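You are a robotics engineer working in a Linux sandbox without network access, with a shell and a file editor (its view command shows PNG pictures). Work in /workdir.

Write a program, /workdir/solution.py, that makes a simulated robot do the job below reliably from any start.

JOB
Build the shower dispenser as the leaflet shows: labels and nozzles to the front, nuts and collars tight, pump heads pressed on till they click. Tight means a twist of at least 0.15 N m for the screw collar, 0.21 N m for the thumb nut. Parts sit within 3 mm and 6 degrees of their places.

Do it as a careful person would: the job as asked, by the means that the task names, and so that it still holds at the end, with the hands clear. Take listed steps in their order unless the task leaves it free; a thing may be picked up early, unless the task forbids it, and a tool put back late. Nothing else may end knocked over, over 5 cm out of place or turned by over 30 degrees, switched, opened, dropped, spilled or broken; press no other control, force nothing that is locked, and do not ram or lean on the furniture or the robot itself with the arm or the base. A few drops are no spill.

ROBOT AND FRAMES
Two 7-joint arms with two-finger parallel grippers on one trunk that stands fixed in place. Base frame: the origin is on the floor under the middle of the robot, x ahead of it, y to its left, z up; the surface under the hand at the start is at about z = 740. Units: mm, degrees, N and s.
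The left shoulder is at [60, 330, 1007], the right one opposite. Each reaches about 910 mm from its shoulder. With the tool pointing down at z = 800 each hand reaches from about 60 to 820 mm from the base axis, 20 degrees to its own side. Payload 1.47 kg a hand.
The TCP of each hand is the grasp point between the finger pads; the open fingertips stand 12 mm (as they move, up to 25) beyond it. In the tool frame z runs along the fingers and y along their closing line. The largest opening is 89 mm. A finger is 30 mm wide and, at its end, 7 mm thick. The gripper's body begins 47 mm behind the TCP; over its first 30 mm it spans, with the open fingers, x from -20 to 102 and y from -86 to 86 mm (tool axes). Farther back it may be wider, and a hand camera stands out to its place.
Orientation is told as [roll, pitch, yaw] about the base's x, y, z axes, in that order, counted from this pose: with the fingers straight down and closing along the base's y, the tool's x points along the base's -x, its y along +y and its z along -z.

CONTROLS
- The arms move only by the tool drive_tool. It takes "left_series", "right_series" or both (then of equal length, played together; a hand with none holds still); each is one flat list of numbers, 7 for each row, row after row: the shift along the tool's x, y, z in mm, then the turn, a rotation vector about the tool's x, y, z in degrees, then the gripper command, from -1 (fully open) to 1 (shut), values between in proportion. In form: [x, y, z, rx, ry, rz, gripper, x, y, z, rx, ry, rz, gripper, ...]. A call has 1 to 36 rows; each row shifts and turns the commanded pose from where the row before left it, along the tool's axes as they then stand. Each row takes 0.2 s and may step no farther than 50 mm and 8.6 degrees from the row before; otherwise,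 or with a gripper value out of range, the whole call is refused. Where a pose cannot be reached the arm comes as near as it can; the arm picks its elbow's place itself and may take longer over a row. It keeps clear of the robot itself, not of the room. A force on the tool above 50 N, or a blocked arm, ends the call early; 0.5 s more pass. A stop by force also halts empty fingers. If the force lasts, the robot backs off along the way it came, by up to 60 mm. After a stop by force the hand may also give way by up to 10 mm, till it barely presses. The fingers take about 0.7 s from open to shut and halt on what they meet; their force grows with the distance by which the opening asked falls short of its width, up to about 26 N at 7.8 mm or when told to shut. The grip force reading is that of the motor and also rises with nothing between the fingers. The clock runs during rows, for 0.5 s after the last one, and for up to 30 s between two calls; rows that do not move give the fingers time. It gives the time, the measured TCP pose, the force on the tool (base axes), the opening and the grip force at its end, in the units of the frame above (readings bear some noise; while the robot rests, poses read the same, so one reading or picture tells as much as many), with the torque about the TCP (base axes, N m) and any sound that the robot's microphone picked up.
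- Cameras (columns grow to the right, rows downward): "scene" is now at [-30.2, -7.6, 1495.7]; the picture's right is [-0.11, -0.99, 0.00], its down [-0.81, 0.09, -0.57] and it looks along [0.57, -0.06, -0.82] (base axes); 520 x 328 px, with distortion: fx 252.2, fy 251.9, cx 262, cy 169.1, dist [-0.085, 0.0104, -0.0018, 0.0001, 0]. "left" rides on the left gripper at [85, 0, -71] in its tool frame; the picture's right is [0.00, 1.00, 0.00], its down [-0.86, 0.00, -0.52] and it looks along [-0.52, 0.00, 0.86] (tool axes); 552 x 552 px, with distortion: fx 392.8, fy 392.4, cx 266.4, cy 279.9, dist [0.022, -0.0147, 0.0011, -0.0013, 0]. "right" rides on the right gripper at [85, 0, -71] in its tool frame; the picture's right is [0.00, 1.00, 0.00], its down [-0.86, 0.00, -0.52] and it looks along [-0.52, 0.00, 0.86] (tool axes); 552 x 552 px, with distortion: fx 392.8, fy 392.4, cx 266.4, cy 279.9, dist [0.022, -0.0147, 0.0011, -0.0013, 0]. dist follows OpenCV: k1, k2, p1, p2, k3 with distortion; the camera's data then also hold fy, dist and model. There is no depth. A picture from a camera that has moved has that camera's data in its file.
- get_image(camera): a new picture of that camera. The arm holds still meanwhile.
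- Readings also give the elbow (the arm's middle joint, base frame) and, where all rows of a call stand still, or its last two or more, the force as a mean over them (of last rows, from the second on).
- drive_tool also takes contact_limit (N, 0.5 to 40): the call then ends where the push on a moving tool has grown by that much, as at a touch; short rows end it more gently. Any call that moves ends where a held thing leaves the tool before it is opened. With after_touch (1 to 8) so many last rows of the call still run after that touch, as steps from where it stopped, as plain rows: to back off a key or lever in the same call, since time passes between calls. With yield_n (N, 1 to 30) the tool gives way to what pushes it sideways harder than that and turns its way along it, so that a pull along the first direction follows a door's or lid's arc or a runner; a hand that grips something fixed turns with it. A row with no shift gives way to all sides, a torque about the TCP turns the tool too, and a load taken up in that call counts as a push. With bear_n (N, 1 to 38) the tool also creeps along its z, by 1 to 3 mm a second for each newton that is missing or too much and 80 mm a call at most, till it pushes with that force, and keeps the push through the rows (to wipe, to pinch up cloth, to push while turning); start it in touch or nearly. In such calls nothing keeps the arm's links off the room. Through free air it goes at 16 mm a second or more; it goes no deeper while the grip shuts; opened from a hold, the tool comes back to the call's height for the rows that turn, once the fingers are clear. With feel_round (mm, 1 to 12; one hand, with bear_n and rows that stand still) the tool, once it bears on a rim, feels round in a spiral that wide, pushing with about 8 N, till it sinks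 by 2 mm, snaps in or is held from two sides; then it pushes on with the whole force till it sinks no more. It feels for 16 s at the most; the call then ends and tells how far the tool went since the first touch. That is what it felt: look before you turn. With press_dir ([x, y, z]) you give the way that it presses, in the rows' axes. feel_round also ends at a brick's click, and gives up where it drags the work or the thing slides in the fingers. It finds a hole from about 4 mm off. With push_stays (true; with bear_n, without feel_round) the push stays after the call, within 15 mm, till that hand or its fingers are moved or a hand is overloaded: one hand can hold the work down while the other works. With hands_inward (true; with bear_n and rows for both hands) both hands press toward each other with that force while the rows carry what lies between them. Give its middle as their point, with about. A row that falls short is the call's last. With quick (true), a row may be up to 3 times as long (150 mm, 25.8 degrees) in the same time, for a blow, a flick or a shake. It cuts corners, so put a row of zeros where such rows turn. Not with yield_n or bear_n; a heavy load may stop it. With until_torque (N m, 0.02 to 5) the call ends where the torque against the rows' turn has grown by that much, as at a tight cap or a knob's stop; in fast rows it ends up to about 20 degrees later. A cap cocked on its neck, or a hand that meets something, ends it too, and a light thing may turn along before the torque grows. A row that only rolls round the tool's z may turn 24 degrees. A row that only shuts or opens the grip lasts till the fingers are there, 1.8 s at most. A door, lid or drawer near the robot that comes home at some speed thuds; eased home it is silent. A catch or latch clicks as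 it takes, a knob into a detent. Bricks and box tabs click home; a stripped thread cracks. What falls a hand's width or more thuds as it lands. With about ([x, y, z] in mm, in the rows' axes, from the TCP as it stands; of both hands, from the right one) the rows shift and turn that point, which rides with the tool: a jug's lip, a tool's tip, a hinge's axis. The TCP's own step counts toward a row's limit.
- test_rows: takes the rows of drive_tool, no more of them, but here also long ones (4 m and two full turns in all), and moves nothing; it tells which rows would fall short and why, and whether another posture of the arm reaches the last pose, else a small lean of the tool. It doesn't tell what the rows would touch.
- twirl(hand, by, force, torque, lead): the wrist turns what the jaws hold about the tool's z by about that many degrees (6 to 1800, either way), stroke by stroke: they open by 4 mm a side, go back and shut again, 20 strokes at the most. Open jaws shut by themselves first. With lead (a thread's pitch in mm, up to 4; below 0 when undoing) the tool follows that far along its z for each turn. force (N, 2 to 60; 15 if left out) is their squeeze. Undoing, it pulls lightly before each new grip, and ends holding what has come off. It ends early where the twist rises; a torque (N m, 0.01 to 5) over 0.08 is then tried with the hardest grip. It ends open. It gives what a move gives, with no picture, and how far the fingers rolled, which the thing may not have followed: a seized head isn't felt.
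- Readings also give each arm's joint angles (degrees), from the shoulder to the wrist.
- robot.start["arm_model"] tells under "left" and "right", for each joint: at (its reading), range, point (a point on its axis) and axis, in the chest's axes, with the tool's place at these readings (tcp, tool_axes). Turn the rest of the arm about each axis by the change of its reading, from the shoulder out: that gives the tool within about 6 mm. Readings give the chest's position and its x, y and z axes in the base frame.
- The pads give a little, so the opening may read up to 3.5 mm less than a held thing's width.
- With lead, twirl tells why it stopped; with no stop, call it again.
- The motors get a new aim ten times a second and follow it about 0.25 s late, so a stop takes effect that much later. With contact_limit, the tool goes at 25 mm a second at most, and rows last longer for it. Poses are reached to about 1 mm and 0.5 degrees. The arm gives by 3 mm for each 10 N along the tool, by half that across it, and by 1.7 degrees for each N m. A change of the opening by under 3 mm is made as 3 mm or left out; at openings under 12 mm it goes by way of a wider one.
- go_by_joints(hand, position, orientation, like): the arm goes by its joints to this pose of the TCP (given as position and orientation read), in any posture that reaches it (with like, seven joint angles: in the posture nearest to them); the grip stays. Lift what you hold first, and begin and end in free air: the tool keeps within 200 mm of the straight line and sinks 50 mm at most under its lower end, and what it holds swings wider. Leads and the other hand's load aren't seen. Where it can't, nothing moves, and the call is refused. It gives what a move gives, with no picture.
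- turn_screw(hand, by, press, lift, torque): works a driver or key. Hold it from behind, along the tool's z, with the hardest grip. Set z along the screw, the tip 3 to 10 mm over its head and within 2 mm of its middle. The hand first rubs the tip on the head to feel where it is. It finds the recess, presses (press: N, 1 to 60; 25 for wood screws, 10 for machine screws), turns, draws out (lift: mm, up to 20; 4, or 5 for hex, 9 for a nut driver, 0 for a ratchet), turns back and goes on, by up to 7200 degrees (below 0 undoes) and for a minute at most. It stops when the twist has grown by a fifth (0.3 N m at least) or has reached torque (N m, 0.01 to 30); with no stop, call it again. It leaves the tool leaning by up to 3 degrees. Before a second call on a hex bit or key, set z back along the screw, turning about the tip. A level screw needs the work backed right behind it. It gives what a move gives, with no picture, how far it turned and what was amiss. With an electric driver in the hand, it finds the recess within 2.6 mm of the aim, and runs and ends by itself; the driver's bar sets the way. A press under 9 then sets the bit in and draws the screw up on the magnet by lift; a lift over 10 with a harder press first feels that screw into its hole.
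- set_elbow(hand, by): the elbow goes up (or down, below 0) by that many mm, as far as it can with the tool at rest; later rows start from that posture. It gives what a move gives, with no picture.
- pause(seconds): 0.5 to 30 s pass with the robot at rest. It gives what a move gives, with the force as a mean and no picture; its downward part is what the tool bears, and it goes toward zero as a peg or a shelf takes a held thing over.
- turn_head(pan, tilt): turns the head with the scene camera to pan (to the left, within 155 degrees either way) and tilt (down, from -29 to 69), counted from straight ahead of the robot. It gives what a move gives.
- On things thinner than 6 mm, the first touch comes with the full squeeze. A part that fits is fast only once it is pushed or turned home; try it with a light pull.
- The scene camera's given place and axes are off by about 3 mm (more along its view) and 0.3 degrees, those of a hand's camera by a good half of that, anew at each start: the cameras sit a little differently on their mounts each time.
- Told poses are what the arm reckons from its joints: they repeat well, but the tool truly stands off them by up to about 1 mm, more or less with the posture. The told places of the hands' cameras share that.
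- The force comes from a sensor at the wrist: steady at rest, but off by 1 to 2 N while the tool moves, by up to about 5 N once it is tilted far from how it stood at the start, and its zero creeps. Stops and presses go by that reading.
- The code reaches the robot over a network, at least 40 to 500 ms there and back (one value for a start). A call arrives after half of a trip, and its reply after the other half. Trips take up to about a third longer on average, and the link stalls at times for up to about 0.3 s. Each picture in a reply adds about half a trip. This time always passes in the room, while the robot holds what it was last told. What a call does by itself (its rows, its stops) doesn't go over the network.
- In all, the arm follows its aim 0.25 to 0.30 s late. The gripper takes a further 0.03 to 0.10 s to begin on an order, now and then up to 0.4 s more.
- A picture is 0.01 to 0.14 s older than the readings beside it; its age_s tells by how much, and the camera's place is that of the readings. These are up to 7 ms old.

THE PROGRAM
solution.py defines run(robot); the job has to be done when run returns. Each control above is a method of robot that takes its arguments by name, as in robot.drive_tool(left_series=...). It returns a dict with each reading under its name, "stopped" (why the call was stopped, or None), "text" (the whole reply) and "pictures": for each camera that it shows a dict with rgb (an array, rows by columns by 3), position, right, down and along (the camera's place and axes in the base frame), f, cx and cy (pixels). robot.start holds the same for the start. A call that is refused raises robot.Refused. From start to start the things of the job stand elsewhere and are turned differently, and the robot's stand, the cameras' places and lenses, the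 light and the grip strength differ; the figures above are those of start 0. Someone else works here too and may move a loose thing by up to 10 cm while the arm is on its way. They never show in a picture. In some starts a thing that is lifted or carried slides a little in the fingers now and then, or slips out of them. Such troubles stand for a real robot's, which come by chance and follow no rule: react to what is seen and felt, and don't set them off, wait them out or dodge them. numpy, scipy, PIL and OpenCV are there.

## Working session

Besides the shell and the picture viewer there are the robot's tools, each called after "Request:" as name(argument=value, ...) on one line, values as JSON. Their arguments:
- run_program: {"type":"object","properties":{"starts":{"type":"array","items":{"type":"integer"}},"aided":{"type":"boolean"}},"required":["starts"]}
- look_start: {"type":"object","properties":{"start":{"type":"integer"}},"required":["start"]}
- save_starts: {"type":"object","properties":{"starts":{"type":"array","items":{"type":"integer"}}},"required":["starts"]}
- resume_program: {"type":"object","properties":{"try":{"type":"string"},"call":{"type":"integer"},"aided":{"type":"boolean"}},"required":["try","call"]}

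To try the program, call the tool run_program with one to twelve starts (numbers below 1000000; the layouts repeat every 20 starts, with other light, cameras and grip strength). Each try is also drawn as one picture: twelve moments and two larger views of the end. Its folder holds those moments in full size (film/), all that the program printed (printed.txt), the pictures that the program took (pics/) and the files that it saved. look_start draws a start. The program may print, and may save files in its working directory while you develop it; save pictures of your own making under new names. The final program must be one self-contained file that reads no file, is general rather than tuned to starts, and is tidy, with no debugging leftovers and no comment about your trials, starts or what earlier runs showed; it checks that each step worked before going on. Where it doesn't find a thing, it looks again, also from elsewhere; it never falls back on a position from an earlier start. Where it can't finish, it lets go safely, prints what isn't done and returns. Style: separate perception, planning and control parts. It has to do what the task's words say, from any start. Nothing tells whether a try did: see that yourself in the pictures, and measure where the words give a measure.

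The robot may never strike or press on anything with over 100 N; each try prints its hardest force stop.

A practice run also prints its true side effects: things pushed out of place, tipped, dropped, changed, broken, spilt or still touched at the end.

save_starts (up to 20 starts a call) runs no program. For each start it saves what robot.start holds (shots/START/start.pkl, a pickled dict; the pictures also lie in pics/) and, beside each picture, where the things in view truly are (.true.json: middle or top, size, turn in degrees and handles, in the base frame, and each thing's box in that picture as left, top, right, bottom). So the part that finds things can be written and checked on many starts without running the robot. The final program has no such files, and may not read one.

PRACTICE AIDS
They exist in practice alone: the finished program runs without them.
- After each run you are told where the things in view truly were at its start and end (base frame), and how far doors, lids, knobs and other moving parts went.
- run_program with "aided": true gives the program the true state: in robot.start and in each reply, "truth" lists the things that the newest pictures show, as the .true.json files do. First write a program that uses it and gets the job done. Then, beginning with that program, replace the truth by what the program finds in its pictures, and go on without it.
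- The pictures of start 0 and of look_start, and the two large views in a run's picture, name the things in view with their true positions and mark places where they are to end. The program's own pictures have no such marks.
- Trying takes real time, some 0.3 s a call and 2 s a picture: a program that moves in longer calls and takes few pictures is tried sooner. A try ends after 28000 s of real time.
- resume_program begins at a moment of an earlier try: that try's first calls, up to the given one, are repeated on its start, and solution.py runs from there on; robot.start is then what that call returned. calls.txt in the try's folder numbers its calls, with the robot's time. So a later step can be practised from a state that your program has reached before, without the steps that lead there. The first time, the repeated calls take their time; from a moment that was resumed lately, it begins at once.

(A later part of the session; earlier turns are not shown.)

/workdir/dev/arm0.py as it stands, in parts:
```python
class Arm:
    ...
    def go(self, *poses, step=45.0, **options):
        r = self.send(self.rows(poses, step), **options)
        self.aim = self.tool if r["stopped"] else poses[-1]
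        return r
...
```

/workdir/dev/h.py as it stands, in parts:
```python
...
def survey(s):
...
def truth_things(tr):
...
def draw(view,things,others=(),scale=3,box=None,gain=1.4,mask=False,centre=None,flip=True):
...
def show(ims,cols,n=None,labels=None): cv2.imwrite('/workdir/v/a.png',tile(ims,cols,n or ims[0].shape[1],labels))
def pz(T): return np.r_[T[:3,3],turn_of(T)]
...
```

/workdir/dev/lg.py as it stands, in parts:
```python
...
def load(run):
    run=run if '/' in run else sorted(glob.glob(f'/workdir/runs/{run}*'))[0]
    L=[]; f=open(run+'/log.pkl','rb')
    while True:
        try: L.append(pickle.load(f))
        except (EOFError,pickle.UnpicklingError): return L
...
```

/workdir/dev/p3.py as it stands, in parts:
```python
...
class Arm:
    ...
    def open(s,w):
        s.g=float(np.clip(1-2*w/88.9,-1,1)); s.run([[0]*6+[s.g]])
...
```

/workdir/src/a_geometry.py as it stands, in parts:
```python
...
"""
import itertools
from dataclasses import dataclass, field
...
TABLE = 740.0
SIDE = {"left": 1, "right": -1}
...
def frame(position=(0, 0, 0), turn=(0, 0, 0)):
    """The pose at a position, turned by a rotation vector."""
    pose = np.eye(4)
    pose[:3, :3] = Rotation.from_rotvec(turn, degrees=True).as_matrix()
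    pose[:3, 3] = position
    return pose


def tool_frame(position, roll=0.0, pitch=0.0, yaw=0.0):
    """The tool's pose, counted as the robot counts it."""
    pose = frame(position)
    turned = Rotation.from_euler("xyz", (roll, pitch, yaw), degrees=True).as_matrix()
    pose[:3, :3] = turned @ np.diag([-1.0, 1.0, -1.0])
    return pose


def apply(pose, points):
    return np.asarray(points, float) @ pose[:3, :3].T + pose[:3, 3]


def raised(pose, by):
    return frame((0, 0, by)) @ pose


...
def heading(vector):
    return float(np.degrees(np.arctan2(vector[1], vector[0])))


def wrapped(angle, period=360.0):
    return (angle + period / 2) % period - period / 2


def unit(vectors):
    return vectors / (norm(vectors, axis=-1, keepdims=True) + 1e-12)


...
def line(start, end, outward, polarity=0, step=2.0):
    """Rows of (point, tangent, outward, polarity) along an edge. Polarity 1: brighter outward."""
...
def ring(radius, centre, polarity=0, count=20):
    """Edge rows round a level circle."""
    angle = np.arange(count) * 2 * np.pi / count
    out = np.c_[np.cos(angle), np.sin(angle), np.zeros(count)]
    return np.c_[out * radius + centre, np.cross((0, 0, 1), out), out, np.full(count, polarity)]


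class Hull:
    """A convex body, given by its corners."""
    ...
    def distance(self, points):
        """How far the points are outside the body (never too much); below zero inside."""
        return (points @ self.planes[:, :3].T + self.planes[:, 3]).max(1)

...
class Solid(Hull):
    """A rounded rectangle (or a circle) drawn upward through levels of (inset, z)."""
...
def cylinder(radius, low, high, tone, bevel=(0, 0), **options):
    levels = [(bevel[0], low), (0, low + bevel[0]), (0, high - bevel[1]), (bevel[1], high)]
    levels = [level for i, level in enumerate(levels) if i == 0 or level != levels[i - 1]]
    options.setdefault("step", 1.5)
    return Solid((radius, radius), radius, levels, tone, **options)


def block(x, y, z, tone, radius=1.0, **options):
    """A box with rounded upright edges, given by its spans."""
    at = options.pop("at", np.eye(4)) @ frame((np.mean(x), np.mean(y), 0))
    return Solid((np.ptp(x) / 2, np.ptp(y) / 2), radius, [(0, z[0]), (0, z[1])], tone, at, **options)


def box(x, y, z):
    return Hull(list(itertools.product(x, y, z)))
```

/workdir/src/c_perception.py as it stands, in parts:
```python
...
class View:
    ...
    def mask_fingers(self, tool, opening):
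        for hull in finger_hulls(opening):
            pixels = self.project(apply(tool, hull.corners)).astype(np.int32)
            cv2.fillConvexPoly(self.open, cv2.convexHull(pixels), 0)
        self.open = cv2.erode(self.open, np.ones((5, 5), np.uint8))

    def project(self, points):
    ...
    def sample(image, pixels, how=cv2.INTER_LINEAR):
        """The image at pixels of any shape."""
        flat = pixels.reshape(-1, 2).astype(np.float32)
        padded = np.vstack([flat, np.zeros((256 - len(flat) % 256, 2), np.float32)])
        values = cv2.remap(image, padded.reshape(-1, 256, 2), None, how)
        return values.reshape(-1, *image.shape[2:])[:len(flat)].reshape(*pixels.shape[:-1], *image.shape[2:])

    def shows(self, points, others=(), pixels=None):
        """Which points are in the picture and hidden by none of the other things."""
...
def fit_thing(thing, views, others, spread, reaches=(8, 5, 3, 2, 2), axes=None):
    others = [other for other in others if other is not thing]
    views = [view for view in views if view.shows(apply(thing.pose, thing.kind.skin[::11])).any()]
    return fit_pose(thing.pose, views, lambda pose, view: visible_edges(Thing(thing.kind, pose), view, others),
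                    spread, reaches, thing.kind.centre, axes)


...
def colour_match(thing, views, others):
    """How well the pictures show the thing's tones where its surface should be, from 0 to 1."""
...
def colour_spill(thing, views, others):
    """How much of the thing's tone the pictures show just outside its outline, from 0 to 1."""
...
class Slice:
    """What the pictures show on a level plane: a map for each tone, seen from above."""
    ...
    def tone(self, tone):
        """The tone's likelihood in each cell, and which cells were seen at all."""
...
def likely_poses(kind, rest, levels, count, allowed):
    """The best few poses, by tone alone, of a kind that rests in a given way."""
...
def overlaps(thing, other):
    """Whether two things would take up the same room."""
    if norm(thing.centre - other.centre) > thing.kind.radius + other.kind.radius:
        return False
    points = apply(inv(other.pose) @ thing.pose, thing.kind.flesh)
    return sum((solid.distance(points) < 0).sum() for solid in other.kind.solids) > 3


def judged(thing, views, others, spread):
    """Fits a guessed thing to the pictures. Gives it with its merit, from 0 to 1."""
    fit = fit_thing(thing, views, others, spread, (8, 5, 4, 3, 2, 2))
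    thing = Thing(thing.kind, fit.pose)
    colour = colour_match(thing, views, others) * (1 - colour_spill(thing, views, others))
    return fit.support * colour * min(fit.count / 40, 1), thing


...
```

```bash
cd /workdir; cat > src/b_models.py <<'EOF'


# ======================================================================================
# Models of the hand and of the things
# ======================================================================================

CAMERA_MOUNT = np.array([[0, -0.856357, -0.516384, 85], [1, 0, 0, 0], [0, -0.516384, 0.856357, -70], [0, 0, 0, 1]])
WIDEST = 88.9


def tip_reach(opening):
    """How far the fingertips stand beyond the TCP: they swing on links."""
    return np.sqrt(55 ** 2 - (35.465 - (WIDEST - opening) / 2) ** 2) - 30.14


@functools.lru_cache(maxsize=None)
def finger_hulls(opening):
    """The pads and links of both fingers, in the tool's frame."""
    tip, y = tip_reach(opening), opening / 2
    knuckle_y = np.interp(opening, (0, 26, 44, 89), (53, 66, 73, 88))
    knuckle_z = -np.interp(opening, (0, 26, 44, 89), (37, 43, 48, 67))
    pad = [(y, tip), (y + 7.4, tip), (y + 7.4, tip - 10), (y + 13, tip - 20), (y + 13, tip - 39), (y, tip - 39)]
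    link = [(y + 1, tip - 38), (y + 14, tip - 30), (y + 22, tip - 38), (knuckle_y, knuckle_z),
            (knuckle_y - 8, knuckle_z - 14), (8, -50), (40, -80)]
    return [Hull([(x, side * py, pz) for x in (-half, half) for py, pz in profile])
            for side in (1, -1) for half, profile in ((15, pad), (11, link))]


BODY_HULLS = [Hull([(x, y, z) for y in (-54, 54) for x, z in
                    ((-22, -46), (32, -46), (-38, -90), (38, -90), (-42, -160), (42, -160))]),
              box((-58, -30), (-18, 18), (-120, -80)),
              box((70, 113), (-18, 18), (-100, -62)),
              box((30, 113), (-14, 14), (-165, -95)),
              box((-50, 50), (-50, 50), (-300, -160))]


def finger_edges():
    """The outline of the fully open fingers, as the hand's camera sees it."""
    y, tip = WIDEST / 2, 11.9
    rows = np.vstack([line((-14.6, y, -14), (-14.6, y, 8), (-1, 0, 0), 1, 1),
                      line((-10, y, tip), (10, y, tip), (0, 0, 1), 1, 1),
                      line((15, y + 3, tip), (15, y + 6, tip), (0, 0, 1), 1, 0.5),
                      line((15.42, y + 7.34, 1), (15.42, y + 7.34, 9), (0, 1, 0), 1, 1),
                      line((15.42, y + 8.19, -16), (15.42, y + 8.19, -6), (0, 1, 0), 1, 1)])
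    return np.vstack([rows, rows * [1, -1, 1, 1, -1, 1, 1, -1, 1, 1]])


# A thing's frame has its origin under its middle, z up and -x to its front, as it stands in the
# dispenser. The base's frame has its origin on the table under the middle pocket.

@dataclass(eq=False)
class Grasp:
    hold: np.ndarray    # the tool's pose in the thing's frame
    width: float
    cost: float         # how much worse it is than the best way to hold the thing


@dataclass
class Rest:
    """A way for a thing to rest on the table."""
    pose: np.ndarray    # relative to the table
    heights: tuple      # where level cuts show it best
    turns: float        # the range of headings that look different


@dataclass(eq=False)
class Kind:
    name: str
    solids: list
    rests: list                                  # the first one is how it is laid out
    marks: list = field(default_factory=list)    # (edge rows, normal) of holes and labels on faces
    grasps: list = field(default_factory=list)
    period: float = 360.0                        # it fits just as well after this turn

    def __post_init__(self):
        self.skin = np.vstack([solid.skin for solid in self.solids])
        self.flesh = np.vstack([solid.skin - solid.normals * min(3, (solid.high - solid.low).min() / 2)
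                                for solid in self.solids])[::2]
        self.tone = self.solids[0].tone
        self.centre = (self.skin.min(0) + self.skin.max(0)) / 2
        self.radius = norm(self.skin - self.centre, axis=1).max()
        self.alike = [frame(turn=(0, 0, yaw)) for yaw in np.arange(0, 360, self.period)]


@dataclass(eq=False)
class Thing:
    kind: Kind
    pose: np.ndarray
    front_known: bool = False

    @property
    def centre(self):
        return apply(self.pose, self.kind.centre)


UP, DOWN = (0, 0, 1), (0, 0, -1)
ROUND = 15.0
TILTS = (0, -15, 15, -30, 30, -45, 45)
COLOURS = {"orange": 68.0, "green": 0.0, "blue": -68.0}    # each product's y on the base
POSTS = (122.0, -122.0)
HOLDER_PLACES = (-55.0, 0.0, 55.0)


def grasps(width, point, yaws=(0,), tilts=TILTS, corner=0.0, cost=0.0):
    """Grasps with the fingertips at a point. Tilted fingers shift their low corner toward it."""
    return [Grasp(tool_frame(point, 0, tilt, yaw) @ frame((corner * np.clip(tilt / 30, -1, 1), 0, -tip_reach(width))),
                  width, cost + abs(tilt) / 10) for yaw in yaws for tilt in tilts]


def upright(heights, turns, z=0.0):
    return Rest(frame((0, 0, z)), heights, turns)


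def base_kind():
    solids = [block((-66.3, 42), (-144, 144), (0, 22), "dark", 5, step=5),
              block((37.5, 41), (-133.5, 133.5), (22, 68), "other", step=5)]
    edges = []
    for y in POSTS:
        solids += [cylinder(7, 22, 106.5, "other", at=frame((0, y, 0)), step=3),
                   cylinder(3, 106.5, 126, "other", at=frame((0, y, 0)))]
        edges.append(ring(3.9, (-49.5, np.sign(y) * 129, 22.8), -1, 12))
    for y in COLOURS.values():
        edges += [line((-50.5, y - 20, 22), (-50.5, y + 20, 22), (-1, 0, 0), 1, 3),
                  line((-45.5, y - 20, 21.3), (-45.5, y + 20, 21.3), (1, 0, 0), 1, 3)]
        for side in (-1, 1):
            edges += [line((-49.5, y + side * 21.75, 22), (-46.5, y + side * 21.75, 22), (0, side, 0), 1, 1),
                      line((-18, y + side * 23.8, 21.5), (18, y + side * 23.8, 21.5), (0, side, 0), 1, 4)]
    return Kind("base", solids, [upright((12,), 50)], [(np.vstack(edges), UP)])


def leaflet_kind():
    board = block((0, 3), (-210, 210), (0, 302), "paper", at=frame(turn=(0, 30, 0)), step=8)
    foot = block((-3, 188), (-210, 210), (0, 2), "other", step=14)
    return Kind("leaflet", [board, foot], [Rest(frame((-90, 0, 0)), (1,), 70)])


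def bottle_kind(colour):
    body = Solid((23, 23), 4, [(1, 0), (0, 1), (0, 96.5), (3.5, 100)], colour, step=3)
    neck = cylinder(12, 100, 122, colour, (0, 0.7), step=2)
    return Kind(colour + " bottle", [body, neck], [upright((5, 94), 90)], [(ring(6.6, (0, 0, 122), 1), UP)],
                grasps(46, (0, 0, 76), (0, 90, 180, 270)))


def bar_kind():
    holes = [ring(13.5, (0, y, 5), 0, 28) for y in COLOURS.values()] + [ring(3.8, (0, y, 5), 0, 12) for y in POSTS]
    holds = grasps(40, (0, 0, -4), (90,), (0,)) + grasps(40, (0, 0, 0.8), (90,), (0,), cost=8)
    return Kind("locking bar", [block((-20, 20), (-137, 137), (0, 5), "pale", 5, step=4)],
                [upright((14,), 180, 11.8), upright((3,), 180)], [(np.vstack(holes), UP)], holds, 180)


def nut_kind():
    solids = [cylinder(13.8, 4, 14, "brass", (0.3, 0.3)), cylinder(7, 0, 4, "brass")]
    return Kind("thumb nut", solids, [upright((10,), 0)], [(ring(3.3, (0, 0, 14), 1, 12), UP)],
                grasps(27.4, (0, 0, 4.5), corner=12), ROUND)


def insert_kind():
    solids = [cylinder(11.5, 93.5, 95, "pale"), cylinder(7, 95, 108.5, "pale", (0, 1.2)),
              cylinder(4, 108.5, 128, "pale", (0, 0.7), creases=(2,)), cylinder(6, 62, 93.5, "pale"),
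              cylinder(2.5, 0, 62, "pale")]
    return Kind("pump insert", solids, [], [], grasps(8, (0, 0, 111.5), corner=12), ROUND)


def collar_kind():
    return Kind("screw collar", [cylinder(16.3, 0, 16, "dark", (0.3, 0.7))], [upright((12,), 0)],
                [(ring(7.6, (0, 0, 16)), UP)], grasps(32.5, (0, 0, 4), corner=12), ROUND)


def head_kind():
    nozzle = frame((0, 0, 13.4), (0, -90, 0))
    spout = nozzle @ frame((0, 0, 26), (0, -28, 0))
    solids = [cylinder(11, 0, 18.5, "pale", (0, 2), creases=(1, 2)),
              cylinder(3.3, 11, 27, "pale", at=nozzle), cylinder(3.1, 0, 7, "pale", at=spout)]
    return Kind("pump head", solids, [upright((13, 18), 360)], [(ring(4.2, (0, 0, 0), 1, 12), DOWN)],
                grasps(22, (0, 0, 3.5), (0, 180), corner=12))


def tag_kind(colour):
    return Kind(colour + " tag", [block((-2, 2), (-21, 21), (0, 40), colour, 0.4, step=2)], [], [],
                grasps(42, (0, 0, 28), tilts=(-20, -25, -30, -35, -40, 35, 45)), 180)


BASE, LEAFLET, BAR = base_kind(), leaflet_kind(), bar_kind()
NUT, INSERT, COLLAR, HEAD = nut_kind(), insert_kind(), collar_kind(), head_kind()
BOTTLES = {colour: bottle_kind(colour) for colour in COLOURS}
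TAGS = {colour: tag_kind(colour) for colour in COLOURS}
STAND = Kind("stand of the inserts", [block((-27, 27), (-79, 79), (0, 103), "wood", 2, step=5)],
             [upright((5, 98), 180)])
RACK = Kind("rack of the tags", [block((-18, 18), (-87, 87), (0, 19), "wood", 2, step=4)], [upright((10,), 180)])
BAR_REST = Kind("rest of the bar", [block((-25, 25), (y - 5, y + 5), (0, 11.5), "wood", step=3) for y in (-96.5, 96.5)]
                + [block((-6, 6), (-91, 91), (0, 3), "wood", step=3)], [])


@dataclass(eq=False)
class Step:
    """One part's place in the dispenser."""
    name: str
    kind: Kind
    seat: tuple             # in the base's frame
    entry: float            # this far above its seat, the part first meets what it goes on
    loose: float = 0.0      # this far above its seat, it is let go, screwed or pressed
    on: "Step" = None       # the part that it is centred on, if not the base
    lead: float = 0.0       # the pitch of its thread
    torque: float = 0.0
    clicks: bool = False
    part: Thing = None      # the part, once it is in place


def leaflet_steps():
    """The steps of the leaflet, in their order."""
    bottles = [Step(f"{c} bottle", BOTTLES[c], (0, y, 6), 16) for c, y in COLOURS.items()]
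    bar = Step("locking bar", BAR, (0, 0, 106.5), 21.5)
    nuts = [Step(f"{side} thumb nut", NUT, (0, y, 111.5), 14.5, 5.8, lead=1.0, torque=0.3)
            for side, y in zip(SIDE, POSTS)]
    inserts = [Step(f"insert of the {b.name}", INSERT, (0, b.seat[1], 34.5), 93.5, on=b) for b in bottles]
    collars = [Step(f"collar of the {b.name}", COLLAR, (0, b.seat[1], 117), 45.5, 6.8, b, lead=3.0, torque=0.22)
               for b in bottles]
    heads = [Step(f"head of the {b.name}", HEAD, (0, b.seat[1], 150), 12.5, 8, insert, clicks=True)
             for b, insert in zip(bottles, inserts)]
    tags = [Step(f"{c} tag", TAGS[c], (-48, y, 6), 16) for c, y in COLOURS.items()]
    return [*bottles, bar, *nuts, *inserts, *collars, *heads, *tags]
EOF
sed -i 's/^import itertools$/import functools\nimport itertools/' src/a_geometry.py
python3 - <<'EOF'
p='/workdir/src/c_perception.py'; s=open(p).read()
s=s.replace("for hull in finger_hulls(opening):","for hull in finger_hulls(round(opening)):")
i=s.index('def judged(')
s=s[:i]+'''def judged(thing, views, others, spread, reaches=(8, 5, 4, 3, 2, 2), axes=None):
    """Fits a guessed thing to the pictures. Gives its merit, from 0 to 1, and its pose."""
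    others = [other for other in others if other is not thing]
    fit = fit_thing(thing, views, others, spread, reaches, axes)
    fitted = Thing(thing.kind, fit.pose)
    colour = colour_match(fitted, views, others) * (1 - colour_spill(fitted, views, others))
    return fit.support * colour * min(fit.count / 40, 1), fit.pose


def label_evidence(bottle, views, others):
    """For each side of a bottle: how much it looks like the label's side, or None if it is not seen."""
    label = np.array(list(itertools.product([-23.0], np.linspace(-13, 13, 7), np.linspace(53, 83, 7))))
    bare = np.array(list(itertools.product([-23.0], np.linspace(-16, 16, 7), (30, 36, 42, 92, 94))))
    others, sides = [other for other in others if other is not bottle], []
    for yaw in (0, 90, 180, 270):
        pose, best, contrast = bottle.pose @ frame(turn=(0, 0, yaw)), 0.0, None
        for view in views:
            way = view.eye - apply(pose, label.mean(0))
            facing = -unit(way) @ pose[:3, 0]
            patches = [points[view.shows(points, others)] for points in (apply(pose, label), apply(pose, bare))]
            worth = facing / norm(way) * len(patches[0]) / len(label)
            if facing > 0.15 and len(patches[0]) >= 15 and len(patches[1]) >= 7 and worth > max(best, 2.5e-4):
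                inside, outside = (view.sample(view.tones[bottle.kind.tone], view.project(p)).mean() for p in patches)
                if outside > 130:
                    best, contrast = worth, 1 - inside / outside
        sides.append(contrast)
    return sides


class World:
    """The things on the table, as the pictures have shown them."""

    AREA = ((120, 1000), (-780, 780))
    ENOUGH = 0.2        # the merit from which a thing counts as seen

    def __init__(self, views):
        self.things = []
        level = Slice(views, [], 0, self.AREA)
        bare = cv2.morphologyEx(np.uint8(level.tone("table")[0] > 0.75), cv2.MORPH_OPEN, np.ones((15, 15)))
        _, labels, stats, _ = cv2.connectedComponentsWithStats(bare)
        corners = level.points[labels == 1 + stats[1:, cv2.CC_STAT_AREA].argmax()]
        self.table = ConvexHull(corners[:, :2]).equations

    def inside_table(self, points):
        """How far the points are within the table's edges."""
        return -(points[..., :2] @ self.table[:, :2].T + self.table[:, 2]).max(-1)

    def is_free(self, places):
        """Which places on the table are taken by no known thing."""
        flat = places.reshape(-1, 3)
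        free = self.inside_table(flat) > 0
        for thing in self.things:
            near = np.flatnonzero(norm((flat - thing.centre)[:, :2], axis=1) < thing.kind.radius + 6)
            for solid, height in itertools.product(thing.kind.solids, (1, 13)):
                free[near] &= solid.distance(apply(inv(thing.pose), flat[near] + (0, 0, height))) > 5
        return free.reshape(places.shape[:-1])

    def of(self, kind):
        return [thing for thing in self.things if thing.kind is kind]

    def forget(self, thing):
        self.things = [other for other in self.things if other is not thing]

    def adopt(self, guesses, count, views, spread, holder=None):
        """Fits the guessed things, and adds the best ones that the pictures bear out."""
        fits = [(*judged(guess, views, self.things, spread), guess.kind) for guess in guesses]
        found = []
        for merit, pose, kind in sorted(fits, key=lambda fit: -fit[0]):
            thing = Thing(kind, pose)
            thing.merit = merit; DEBUG.append(thing)
            if merit > self.ENOUGH and len(found) < count:
                if not any(overlaps(thing, other) for other in self.things if other is not holder):
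                    found.append(thing)
                    self.things.append(thing)
        return found

    def search(self, kind, count, views, rests, area=AREA):
        """Looks on the table till so many things of a kind are known."""
        missing, guesses = count - len(self.of(kind)), []
        for rest in rests if missing > 0 else []:
            levels = [Slice(views, self.things, height, area) for height in rest.heights]
            guesses += [Thing(kind, pose) for pose in likely_poses(kind, rest, levels, missing + 3, self.is_free)]
        return self.adopt(guesses, missing, views, (6, 6, 1, 0, 0, 8))

    def search_holder(self, holder_kind, kind, count, height, views):
        """Looks for things of a kind in the places of their stand or rack."""
        for holder in self.of(holder_kind):
            guesses = [Thing(kind, holder.pose @ frame((0, y, height))) for y in HOLDER_PLACES]
            self.adopt(guesses, count - len(self.of(kind)), views, (1, 1, 1, 0, 0, 0), holder)

    def take_stock(self, views, scene):
        """Looks for every thing that is not yet known, the large ones first."""
        self.search(BASE, 1, views, BASE.rests)
        self.search(LEAFLET, 1, views + [scene], LEAFLET.rests)
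        for kind in (STAND, RACK, *BOTTLES.values()):
            self.search(kind, 1, views, kind.rests[:1])
        self.search_holder(STAND, INSERT, 3, 10, views)
        for kind in TAGS.values():
            self.search_holder(RACK, kind, 1, 5, views)
        for bar in self.search(BAR, 1, views, BAR.rests[:1]):
            if not self.of(BAR_REST):
                self.things.append(Thing(BAR_REST, raised(bar.pose, TABLE - bar.pose[2, 3])))
        for kind, count in ((NUT, 2), (COLLAR, 3), (HEAD, 3)):
            self.search(kind, count, views, kind.rests[:1])

    def find_label(self, bottle, views):
        """Turns a bottle's frame to its label, if that can be told. Gives the sides not seen."""
        sides = label_evidence(bottle, views, self.things)
        unseen = [k for k, side in enumerate(sides) if side is None]
        best = int(np.argmax([side or 0.0 for side in sides]))
        if (sides[best] or 0.0) > 0.5 or len(unseen) == 1:
            side = best if (sides[best] or 0.0) > 0.5 else unseen[0]
            bottle.pose, bottle.front_known = bottle.pose @ frame(turn=(0, 0, 90 * side)), True
            return []
        return [bottle.pose @ frame(turn=(0, 0, 90 * k)) for k in unseen or range(4)]


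DEBUG = []
'''
open(p,'w').write(s)
EOF
cat > dev/t.py <<'EOF'
exec(open('/workdir/dev/h.py').read())
def one(s):
    cv2.setNumThreads(1); DEBUG.clear()
    V,T=survey(s); t0=time.time(); H=V[1:]; W=World(H); out=f'{s:2d} '
    W.take_stock(H,V[0])
    for k,n in [(INSERT,3)]+[(t,1) for t in TAGS.values()]+[(HEAD,3)]:
        f=W.of(k); tr=[t for t in T if t.kind is k]; e=max([min([norm(t.pose[:2,3]-g.pose[:2,3]) for g in f]+[99]) for t in tr]+[0])
        out+=f"{k.name[-6:]}{'' if len(f)==n else '!!'} {min([g.merit for g in f]+[9])*100:2.0f}/{max([g.merit for g in DEBUG if g.kind is k and not any(overlaps(g,x) for x in f)]+[0])*100:2.0f} {e:.0f}|"
    out+=' hy %.0f '%max(abs(wrapped(heading(t.pose[:2,0])-heading(min(W.of(HEAD),key=lambda g:norm(g.centre-t.centre)).pose[:2,0]))) for t in T if t.kind is HEAD)
    for k in BOTTLES.values():
        b=W.of(k)[0]; ev=label_evidence(b,V,W.things); un=W.find_label(b,V); tr=[t for t in T if t.kind is k][0]
        out+=' '.join('-' if e is None else '%.0f'%(e*10) for e in ev)+(' ?' if un else ' ok' if abs(wrapped(heading(b.pose[:2,0])-heading(tr.pose[:2,0])))<5 else ' WRONG')+'|'
        if un: b.pose=b.pose@frame(turn=(0,0,90*round(wrapped(heading(tr.pose[:2,0])-heading(b.pose[:2,0]))/90)))
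    return out+f' {len(W.things)} {time.time()-t0:.0f}s',([(t.kind.name,t.pose) for t in W.things],W.table)
from multiprocessing import Pool
R=Pool(2).map(one,range(20))
for r in R: print(r[0])
pickle.dump([r[1] for r in R],open('dev/found.pkl','wb'))
EOF
time OMP_NUM_THREADS=1 python3 dev/t.py
```

```text
 0 insert 72/ 0 1|ge tag 64/ 0 2|en tag 75/ 0 1|ue tag 57/ 1 2|p head 42/17 1| hy 5 0 -2 - -0 ok|0 10 - - ok|0 -3 - 10 ok| 23 26s
 1 insert 70/ 0 1|ge tag 66/ 0 3|en tag 76/ 0 3|ue tag 57/ 2 2|p head 44/21 2| hy 4 -0 -0 - - ?|0 0 - 0 ok|0 0 - - ?| 23 25s
 2 insert 73/ 0 1|ge tag 56/ 0 1|en tag 75/ 0 2|ue tag 44/ 0 2|p head 46/21 1| hy 4 0 10 - - ok|0 10 - -0 ok|0 10 - - ok| 23 24s
 3 insert 71/ 0 1|ge tag 69/ 0 1|en tag!! 900/ 0 99|ue tag 81/36 54|p head 45/ 0 2| hy 5 -0 -0 - - ?|0 0 - - ?|10 -0 - 0 ok| 22 25s
 4 insert 80/ 0 1|ge tag!! 900/ 0 99|en tag 52/ 0 2|ue tag!! 900/ 0 99|p head 52/15 1| hy 3 -1 10 - - ok|0 -0 - - ?|0 0 - - ?| 21 24s
 5 insert 67/ 0 2|ge tag 71/ 0 0|en tag 79/ 0 1|ue tag 53/ 0 0|p head 39/20 3| hy 10 -0 -0 - - ?|0 10 - - ok|-0 -0 - - ?| 23 24s
 6 insert 76/ 0 2|ge tag 59/ 0 2|en tag 71/ 0 2|ue tag 63/ 0 2|p head 42/20 3| hy 4 0 10 - - ok|0 0 - - ?|0 10 - 0 ok| 23 25s
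 7 insert 65/ 0 2|ge tag 75/ 0 2|en tag 56/ 0 2|ue tag!! 900/ 0 99|p head 36/21 2| hy 1 -0 -0 - - ?|0 10 - - ok|10 -0 - -0 ok| 22 24s
 8 insert 75/ 0 1|ge tag 69/ 0 0|en tag 81/ 0 1|ue tag 65/ 0 1|p head 47/20 1| hy 4 10 -0 - -1 ok|10 0 - - ok|0 0 10 - ok| 23 23s
 9 insert 73/ 0 1|ge tag 69/ 0 1|en tag 79/ 0 2|ue tag 55/ 0 2|p head 52/17 1| hy 4 -0 -0 - - ?|0 -0 - - ?|-0 10 - - ok| 23 24s
10 insert 64/ 0 1|ge tag 78/ 0 1|en tag!! 900/ 0 99|ue tag 39/ 0 1|p head 48/ 9 1| hy 3 -1 -0 - - ?|0 - - 0 ?|0 -1 - - ?| 22 23s
11 insert 71/ 0 0|ge tag 69/ 7 2|en tag 64/ 0 1|ue tag 26/ 0 1|p head 46/18 1| hy 7 10 -0 - - ok|0 10 - - ok|0 0 - - ?| 23 24s
12 insert 77/ 0 1|ge tag 59/ 0 3|en tag 81/ 0 2|ue tag 55/ 0 2|p head 49/17 2| hy 3 -1 10 - - ok|10 0 - - ok|0 10 - -1 ok| 23 24s
13 insert 71/ 0 1|ge tag!! 900/ 0 99|en tag 56/ 0 1|ue tag 24/ 0 1|p head 36/26 2| hy 4 -0 -0 - -0 ok|0 0 - 10 ok|-0 0 - - ?| 22 23s
14 insert 67/ 0 3|ge tag 69/ 0 1|en tag 83/ 0 1|ue tag 68/ 0 1|p head 40/28 3| hy 6 0 1 - 10 ok|0 -0 - 10 ok|10 0 - - ok| 23 25s
15 insert 70/ 0 2|ge tag 24/ 0 5|en tag 85/ 0 1|ue tag 49/ 0 1|p head 45/17 2| hy 3 -0 10 - 2 ok|8 - - 0 ok|0 10 - -0 ok| 23 24s
16 insert 67/ 0 2|ge tag 57/ 0 1|en tag 66/ 0 2|ue tag 66/ 0 1|p head 42/20 1| hy 4 0 10 - - ok|0 - - 0 ?|0 10 - 0 ok| 23 24s
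17 insert 62/ 0 1|ge tag 65/ 0 0|en tag 79/ 0 1|ue tag 69/ 0 0|p head 41/26 1| hy 4 -0 10 - - ok|0 0 - - ?|0 - - 10 ok| 23 25s
18 insert 72/ 0 1|ge tag 49/ 0 2|en tag 74/ 0 3|ue tag 56/ 0 2|p head 45/19 2| hy 7 0 -1 - - ?|-0 0 - - ?|0 - - -1 ?| 23 23s
19 insert 67/ 0 1|ge tag 73/ 0 0|en tag 60/ 0 1|ue tag 46/ 0 1|p head 43/18 1| hy 8 -0 5 - - ?|0 0 - 10 ok|0 0 - - ?| 23 24s
real	4m32.649s
user	8m7.337s
sys	0m7.739s
```

```bash
cd /workdir; cat >> dev/h.py <<'EOF'

KINDS={k.name:k for k in [BASE,LEAFLET,BAR,NUT,INSERT,COLLAR,HEAD,STAND,RACK,BAR_REST,*BOTTLES.values(),*TAGS.values()]}
def found_world(s):
    th,table=pickle.load(open('/workdir/dev/found.pkl','rb'))[s]; W=World.__new__(World); W.table=table; W.things=[Thing(KINDS[n],p,True) for n,p in th]; return W
EOF
cat > dev/t2.py <<'EOF'
exec(open('/workdir/dev/h.py').read())
ims=[]
for s in (3,4,7,10,13,15):
    V,T=survey(s); W=found_world(s); r=W.of(RACK)[0]
    tags=[t for t in T if 'tag' in t.kind.name]
    print(s,pz(r.pose),[(t.kind.name[:3],np.round(apply(inv(r.pose),t.pose[:3,3]),1).tolist()) for t in tags])
    vs=sorted([v for v in V[1:] if v.shows(r.centre[None]).all()],key=lambda v:norm(v.eye-r.centre))[:2]
    ims+=[draw(v,[r]+[t for t in W.things if 'tag' in t.kind.name],W.things,scale=2.2,box=460) for v in (vs*2)[:2]]
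show(ims,4,460)
EOF
OMP_NUM_THREADS=1 python3 dev/t2.py
```

```text
3 [302.77 354.75 740.72   0.     0.   -12.21] [('ora', [-0.1, -55.0, 4.3]), ('gre', [-0.5, 55.4, 4.3]), ('blu', [0.2, 0.3, 4.3])]
4 [271.53 435.83 740.43   0.     0.   -22.72] [('ora', [0.3, -53.9, 4.6]), ('gre', [1.0, 55.9, 4.6]), ('blu', [1.3, 0.7, 4.6])]
7 [290.25 399.38 739.88   0.     0.   -12.77] [('ora', [1.8, -54.3, 5.1]), ('gre', [1.3, 56.3, 5.1]), ('blu', [1.6, 1.0, 5.1])]
10 [279.87 355.99 740.13   0.     0.     5.96] [('ora', [0.4, -55.3, 4.9]), ('gre', [0.9, 55.2, 4.9]), ('blu', [1.1, -0.1, 4.9])]
13 [260.1  256.06 739.85   0.     0.    -2.62] [('ora', [-0.6, -55.1, 5.2]), ('gre', [-0.6, 55.0, 5.2]), ('blu', [-0.1, -0.1, 5.2])]
15 [372.71 343.36 740.13   0.     0.    -6.11] [('ora', [1.1, -54.6, 4.9]), ('gre', [0.4, 55.0, 4.9]), ('blu', [1.3, -0.2, 4.9])]
```

View /workdir/v/a.png

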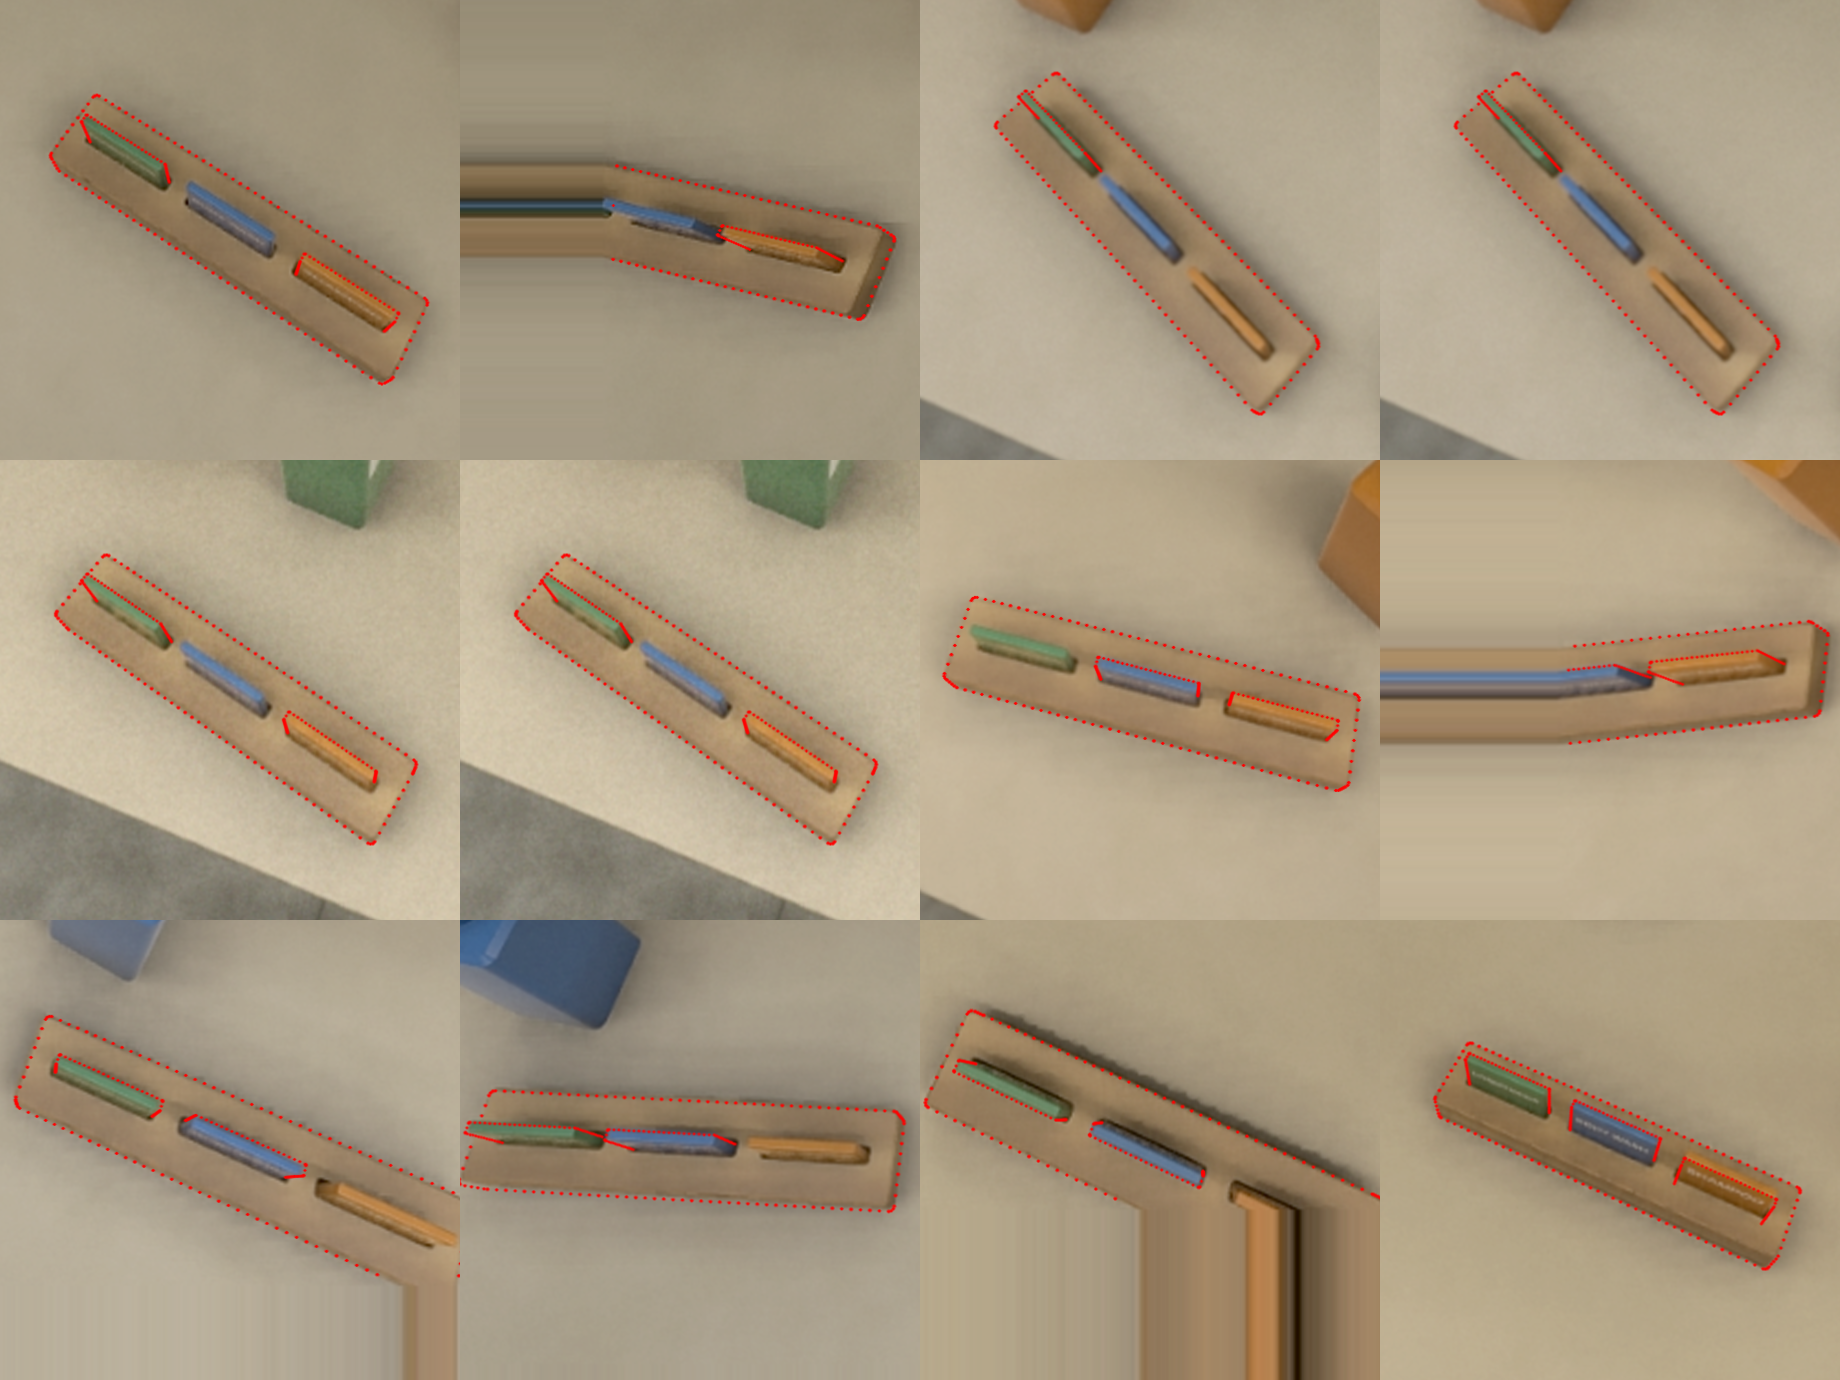

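```bash
cd /workdir; python3 - <<'EOF'
p='/workdir/src/c_perception.py'; s=open(p).read()
i=s.index('    def search_holder('); j=s.index('    def take_stock(')
s=s[:i]+'''    def search_holder(self, holder_kind, kinds, height, views):
        """Tells by their tones what stands in the places of a stand or rack."""
        for holder, y in itertools.product(self.of(holder_kind), HOLDER_PLACES):
            guesses = [Thing(kind, holder.pose @ frame((0, y, height))) for kind in kinds]
            matches = [colour_match(guess, views, self.things) for guess in guesses]
            best = guesses[int(np.argmax(matches))]
            best.merit = max(matches); DEBUG.append(best)
            if max(matches) > 0.3 and not any(overlaps(best, other) for other in self.things if other is not holder):
                self.things.append(best)

'''+s[j:]
s=s.replace('''        self.search_holder(STAND, INSERT, 3, 10, views)
        for kind in TAGS.values():
            self.search_holder(RACK, kind, 1, 5, views)
''','''        self.search_holder(STAND, [INSERT], 10, views)
        self.search_holder(RACK, TAGS.values(), 5, views)
''')
s=s.replace("def adopt(self, guesses, count, views, spread, holder=None):","def adopt(self, guesses, count, views, spread):")
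s=s.replace("if not any(overlaps(thing, other) for other in self.things if other is not holder):\n                    found","if not any(overlaps(thing, other) for other in self.things):\n                    found")
open(p,'w').write(s)
p='/workdir/src/b_models.py'; s=open(p).read()
s=s.replace('''    return Kind(colour + " tag", [block((-2, 2), (-21, 21), (0, 40), colour, 0.4, step=2)], [], [],''','''    return Kind(colour + " tag", [block((-2, 2), (-21, 21), (0, 40), colour, 0.4, step=2, creases=(1,))], [], [],''')
open(p,'w').write(s)
EOF
cat > src/d_planning.py <<'EOF'


# ======================================================================================
# Planning
# ======================================================================================

HOVER = 50.0        # the hand looks at a thing from this far above its grasp
CEILING = 1100.0    # at this height the hand clears everything


def shoulder(hand):
    return np.array([60.0, SIDE[hand] * 330.0, 1007.0])


def parked(hand):
    return tool_frame((330, SIDE[hand] * 480, CEILING), yaw=SIDE[hand] * 70)


def wrist(hand, tool):
    """Where the wrist's middle joint is, seen from the shoulder."""
    back = tool[:3, 3] - 247 * tool[:3, 2] - shoulder(hand)
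    return back - 76 * unit(back - (back @ tool[:3, 2]) * tool[:3, 2])


def wound_yaw(hand, tool):
    """The tool's yaw, counted within the turn that the wrist has, and how far it is from its stops."""
    side, bearing = SIDE[hand], heading(tool[:3, 3] - 247 * tool[:3, 2] - shoulder(hand))
    wound = side * (heading(tool[:3, 1]) - 90 - bearing) % 360
    return bearing + side * wound, min(wound, 360 - wound)


def spare_reach(hand, tool):
    """How far the pose is within the arm's reach; below zero if it is not."""
    return min(642 - norm(wrist(hand, tool)), 3 * (wound_yaw(hand, tool)[1] - 12))


def sweep(hand, start, end, step=20.0, turn=10.0):
    """Poses along the straight way between two poses, turning the way that the wrist can."""
    yaws = [wound_yaw(hand, pose)[0] for pose in (start, end)]
    leans = [frame(turn=(0, 0, -yaw))[:3, :3] @ pose[:3, :3] for yaw, pose in zip(yaws, (start, end))]
    lean = Rotation.from_matrix(leans[1] @ leans[0].T).as_rotvec(degrees=True)
    way = end[:3, 3] - start[:3, 3]
    count = int(np.ceil(max(norm(way) / step, (abs(yaws[1] - yaws[0]) + norm(lean)) / turn, 1)))
    poses = []
    for share in np.arange(1, count + 1) / count:
        pose = frame(start[:3, 3] + share * way, (0, 0, np.interp(share, (0, 1), yaws))) @ frame(turn=share * lean)
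        pose[:3, :3] = pose[:3, :3] @ leans[0]
        poses.append(pose)
    return poses


def hand_hulls(opening, kind=None, hold=None):
    """The hand's bodies, with that of a held thing, in the tool's frame."""
    load = [Hull(apply(inv(hold), np.vstack([solid.corners for solid in kind.solids])))] if kind else []
    return finger_hulls(round(opening)) + BODY_HULLS + load


class Room:
    """The known things, as points to keep clear of."""

    FAR = 30.0

    def __init__(self, things):
        self.points = np.vstack([apply(thing.pose, thing.kind.skin) for thing in things] + [np.zeros((1, 3))])

    def gap(self, tool, hulls):
        """The least distance from the hulls to the things, up to FAR."""
        corners = apply(tool, np.vstack([hull.corners for hull in hulls]))
        points = self.points[self.points[:, 2] > corners[:, 2].min() - self.FAR]
        points = points[((points > corners.min(0) - self.FAR) & (points < corners.max(0) + self.FAR)).all(1)]
        points, gap = apply(inv(tool), points), self.FAR
        for hull in hulls:
            near = points[((points > hull.low - gap) & (points < hull.high + gap)).all(1)]
            gap = min(gap, hull.distance(near).min()) if len(near) else gap
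            if gap < 0:
                break
        return gap

    def gap_going_down(self, tool, hulls):
        """The least distance on the way straight down to a pose."""
        gap = self.FAR
        for height in (0, 12, 25, 40, 60, 85, 115):
            gap = min(gap, self.gap(raised(tool, height), hulls)) if gap > 0 else gap
        return gap

    def route(self, hand, start, end, hulls, margin=22.0):
        """The lowest clear way up, across and down between two poses; None if there is none."""
        def is_clear(pose):
            return spare_reach(hand, pose) > 0 and height_of(pose, hulls) > margin and self.gap(pose, hulls) > margin

        for level in np.arange(min(start[2, 3], end[2, 3]), CEILING + 30, 15):
            up, down = (raised(pose, max(level - pose[2, 3], 0)) for pose in (start, end))
            if not (is_clear(up) and is_clear(down)):
                continue
            straight = sweep(hand, up, down)
            middle = straight[(len(straight) - 1) // 2]
            for pull in (0, 100, 200):
                via = frame((-pull, 0, 0)) @ middle
                way = sweep(hand, up, via) + sweep(hand, via, down) if pull else straight
                if all(is_clear(pose) for pose in way):
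                    return [up, *way, end]
        return None


def height_of(tool, hulls):
    """How far the lowest corner of the hulls is above the table."""
    return min(apply(tool, hull.corners)[:, 2].min() for hull in hulls) - TABLE


@dataclass
class Stance:
    """A hand at a thing, about to take it or to let it go."""
    hand: str
    grasp: Grasp
    pose: np.ndarray    # the thing's
    opening: float
    cost: float

    @property
    def tool(self):
        return self.pose @ self.grasp.hold


def best_stance(room, hand, kind, grasp, poses, lift, facing=None):
    """The best way for a hand to have a grasp on a thing at one of the poses, if there is one."""
    options = []
    for pose, alike in itertools.product(poses, kind.alike):
        tool = pose @ alike @ grasp.hold
        spare = min(spare_reach(hand, tool), spare_reach(hand, raised(tool, lift)))
        if spare > 0 and abs(tool[2, 1]) < 0.35 and tool[2, 2] < 0.1:
            yaw = heading(tool[:3, 1]) - 90
            askew = abs(wrapped(yaw - facing)) / 60 if facing is not None else abs(wrapped(yaw)) / 180
            options.append((grasp.cost + askew + max(25 - spare, 0) / 8, pose @ alike))
    best = None
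    for cost, pose in sorted(options, key=lambda option: option[0]):
        if best and best.cost <= cost:
            break
        tool = pose @ grasp.hold
        if height_of(tool, finger_hulls(round(grasp.width))) < 0.7 or height_of(tool, BODY_HULLS) < 6:
            continue
        for play in (14, 9, 5):
            gap = min(room.gap_going_down(tool, finger_hulls(round(grasp.width + play))),
                      room.gap_going_down(tool, BODY_HULLS) - 3)
            total = cost + (14 - play) / 5 + max(5 - gap, 0)
            if gap > 0.3 and (not best or total < best.cost):
                best = Stance(hand, grasp, pose, grasp.width + play, total)
            if gap > 5:
                break
    return best


def stances(room, kind, poses, lift, facing=None):
    """The best stance for each hand and each grasp that has one."""
    found = (best_stance(room, hand, kind, grasp, poses, lift, facing) for hand in SIDE for grasp in kind.grasps)
    return {(stance.hand, stance.grasp): stance for stance in found if stance}


def transfers(picks, places):
    """The pairs of stances with the same hand and grasp, the best first."""
    def cost(pair):
        pick, place = pair
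        return pick.cost + place.cost + norm(pick.pose[:2, 3] - shoulder(pick.hand)[:2]) / 200

    return sorted(((picks[key], places[key]) for key in picks if key in places), key=cost)
EOF
cat > dev/t3.py <<'EOF'
exec(open('/workdir/dev/h.py').read())
def one(s):
    W=found_world(s); base=W.of(BASE)[0]; out=f'{s:2d} '; t0=time.time(); done=[]
    if len(W.things)<23:
        T=truth_things(pickle.load(open('dev/set.pkl','rb'))[s]['truth']); W.things=[t for t in W.things if 'tag' not in t.kind.name]+[t for t in T if 'tag' in t.kind.name]
    for st in leaflet_steps():
        seat=base.pose@frame(st.seat); best=None
        places=stances(Room([t for t in W.things if t is not base or st.kind.name[-3:]!='xxx']),st.kind,[raised(seat,st.loose)],st.entry+30,heading(base.pose[:2,0]))
        for th in W.of(st.kind):
            if th in done: continue
            room=Room([t for t in W.things if t is not th])
            picks=stances(room,st.kind,[th.pose],120 if st.kind is INSERT else HOVER)
            for pick,place in transfers(picks,places)[:6]:
                hl=hand_hulls(pick.grasp.width,st.kind,pick.grasp.hold)
                r=room.route(pick.hand,pick.tool,raised(place.tool,st.entry-st.loose+25),hl)
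                r0=room.route(pick.hand,parked(pick.hand),raised(pick.tool,HOVER),hand_hulls(pick.opening))
                if r and r0:
                    if not best or pick.cost+place.cost<best[0]: best=(pick.cost+place.cost,th,pick,place,r)
                    break
        if best is None: out+=f' {st.name}!!({len(picks)},{len(places)})'
        else:
            c,th,pick,place,r=best; tilt=np.degrees(np.arcsin(pick.tool[2,0]))
            out+=f' {pick.hand[0]}{c:.0f}'+(f'/{tilt:.0f}' if abs(tilt)>1 else '')
        th.pose=seat; done.append(th)
        if st.torque:
            room=Room([t for t in W.things if t is not th]); g=min(room.gap(seat@a@st.kind.grasps[0].hold,hand_hulls(st.kind.grasps[0].width+10)[0:0]+BODY_HULLS) for a in st.kind.alike)
            if g<25: out+=f'(tw{g:.0f})'
    return out+f' {time.time()-t0:.0f}s'
from multiprocessing import Pool
for r in Pool(2).map(one,range(20)): print(r)
EOF
time OMP_NUM_THREADS=1 python3 dev/t3.py
```

```text
 0  l2 l2 l5/15 r3 r0 right thumb nut!!(0,13) r0 r0 r0 r0 r0 r0 r0 r1 r3 l22/45 l12/-30 l6/-30 16s
 1  l2 l5/15 l7/-15 r3 l0 r0 r3/-15 r0 r0 r0 r0 r5 r4 head of the green bottle!!(0,16) head of the blue bottle!!(0,16) l12/-30 green tag!!(0,14) l6/-30 10s
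 2  l2 l2 l5/15 r3 l0 r0 r0 r0 r0 r0 r0 r0 r0 r0 r4 l22/45 green tag!!(0,10) l6/-30 9s
 3  l2 l2 l2 l3 r0 l0 r0 r0 r0 r0 r0 r0 r0 r0 head of the blue bottle!!(0,26) l13/-30 l13/-30 l6/-30 11s
 4  l2 l2 l2 l3 l0 l0 r2 r0 r0 l0 r0 r0 r0 l0 r0 l23/45 l13/-30 l6/-30 17s
 5  l2 l2 l2 l3 l0 r0 r3/-15 r1 r0 l0 r0 r0 l0 r0 head of the blue bottle!!(0,20) orange tag!!(0,10) green tag!!(0,14) l6/-30 11s
 6  l2 l2 l2 l3 l4/-15 right thumb nut!!(0,14) r6/-15 r3/-15 r1 l0 l0 r0 l0 r3 head of the blue bottle!!(0,16) l14/-35 green tag!!(0,10) l7/-30 11s
 7  l2 l2 l2 l3 l0 l0 r1 r0 r0 r0 r0 r0 r0 r3/15 head of the blue bottle!!(0,22) l12/-30 l12/-30 l6/-30 9s
 8  l2 l2 l2 l3 l0 l2 r2 r0 r0 r0 r0 r0 r0 head of the green bottle!!(0,20) head of the blue bottle!!(0,18) orange tag!!(0,10) l11/-20 l6/-30 8s
 9  l2 l2 l2 l3 r0 l0 r0 r0 r0 r0 r0 r0 l0 r4 l7/-30 orange tag!!(0,10) l23/45 l6/-30 10s
10  l2 l2 l2 l3 r0 l4 r0 r0 r0 r0 r0 r0 l0 r1 r4 l12/-30 l12/-30 l7/-30 16s
11  l3 l2 l2 l3 l0 r1 r0 r0 r0 r0 r0 r0 r0 r0 r3/15 l12/-30 l22/45 l6/-30 16s
12  l2 l2 l2 l3 r0 l3/-15 r0 r0 r0 r0 r0 r3 r0 r3 head of the blue bottle!!(0,26) l13/-30 l23/45 l7/-30 14s
13  l2 r2 l2 r3 l0 r0 r0 r0 r0 r0 r0 r0 l0 r0 r9/30 l14/-35 r14/-35 l6/-30 12s
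14  l2 l7/-15 l11/30 r3 l3 r0 r4/-15 r3/-15 r8/30 r3/-15 r2 r0 r6/-30 r2 head of the blue bottle!!(2,12) l23/45 l13/-30 l6/-30 11s
15  l2 r2 l2 r3 r0 l7/-30 r0 r0 r0 r0 r0 r0 r0 r4 r9/-30 r14/-35 l23/45 l7/-30 13s
16  l2 l5/-15 r5/15 r3 r0 r2 r1 r2 r3/-15 r0 r0 r0 r0 r4 head of the blue bottle!!(0,14) l14/-35 l17/-40 l6/-30 15s
17  l5/-15 green bottle!!(12,30) l5/15 l3 l0 r0 r3/-15 r3 r3/-15 l0 r0 r0 r10/30 r4 head of the blue bottle!!(0,14) l17/-40 l23/45 l6/-30 11s
18  l2 l2 l2 l3 l0 r0 r3/-15 r1 r3 l0 r0 r0 l0 r1 r5 orange tag!!(0,10) l17/-40 l7/-30 9s
19  l2 l2 l2 r3 r0 r0 r0 r0 r0 r0 r0 r0 r0 r0 r7/-15 l16/-40 green tag!!(0,10) l6/-30 11s
real	2m1.717s
user	3m58.866s
sys	0m0.606s
```

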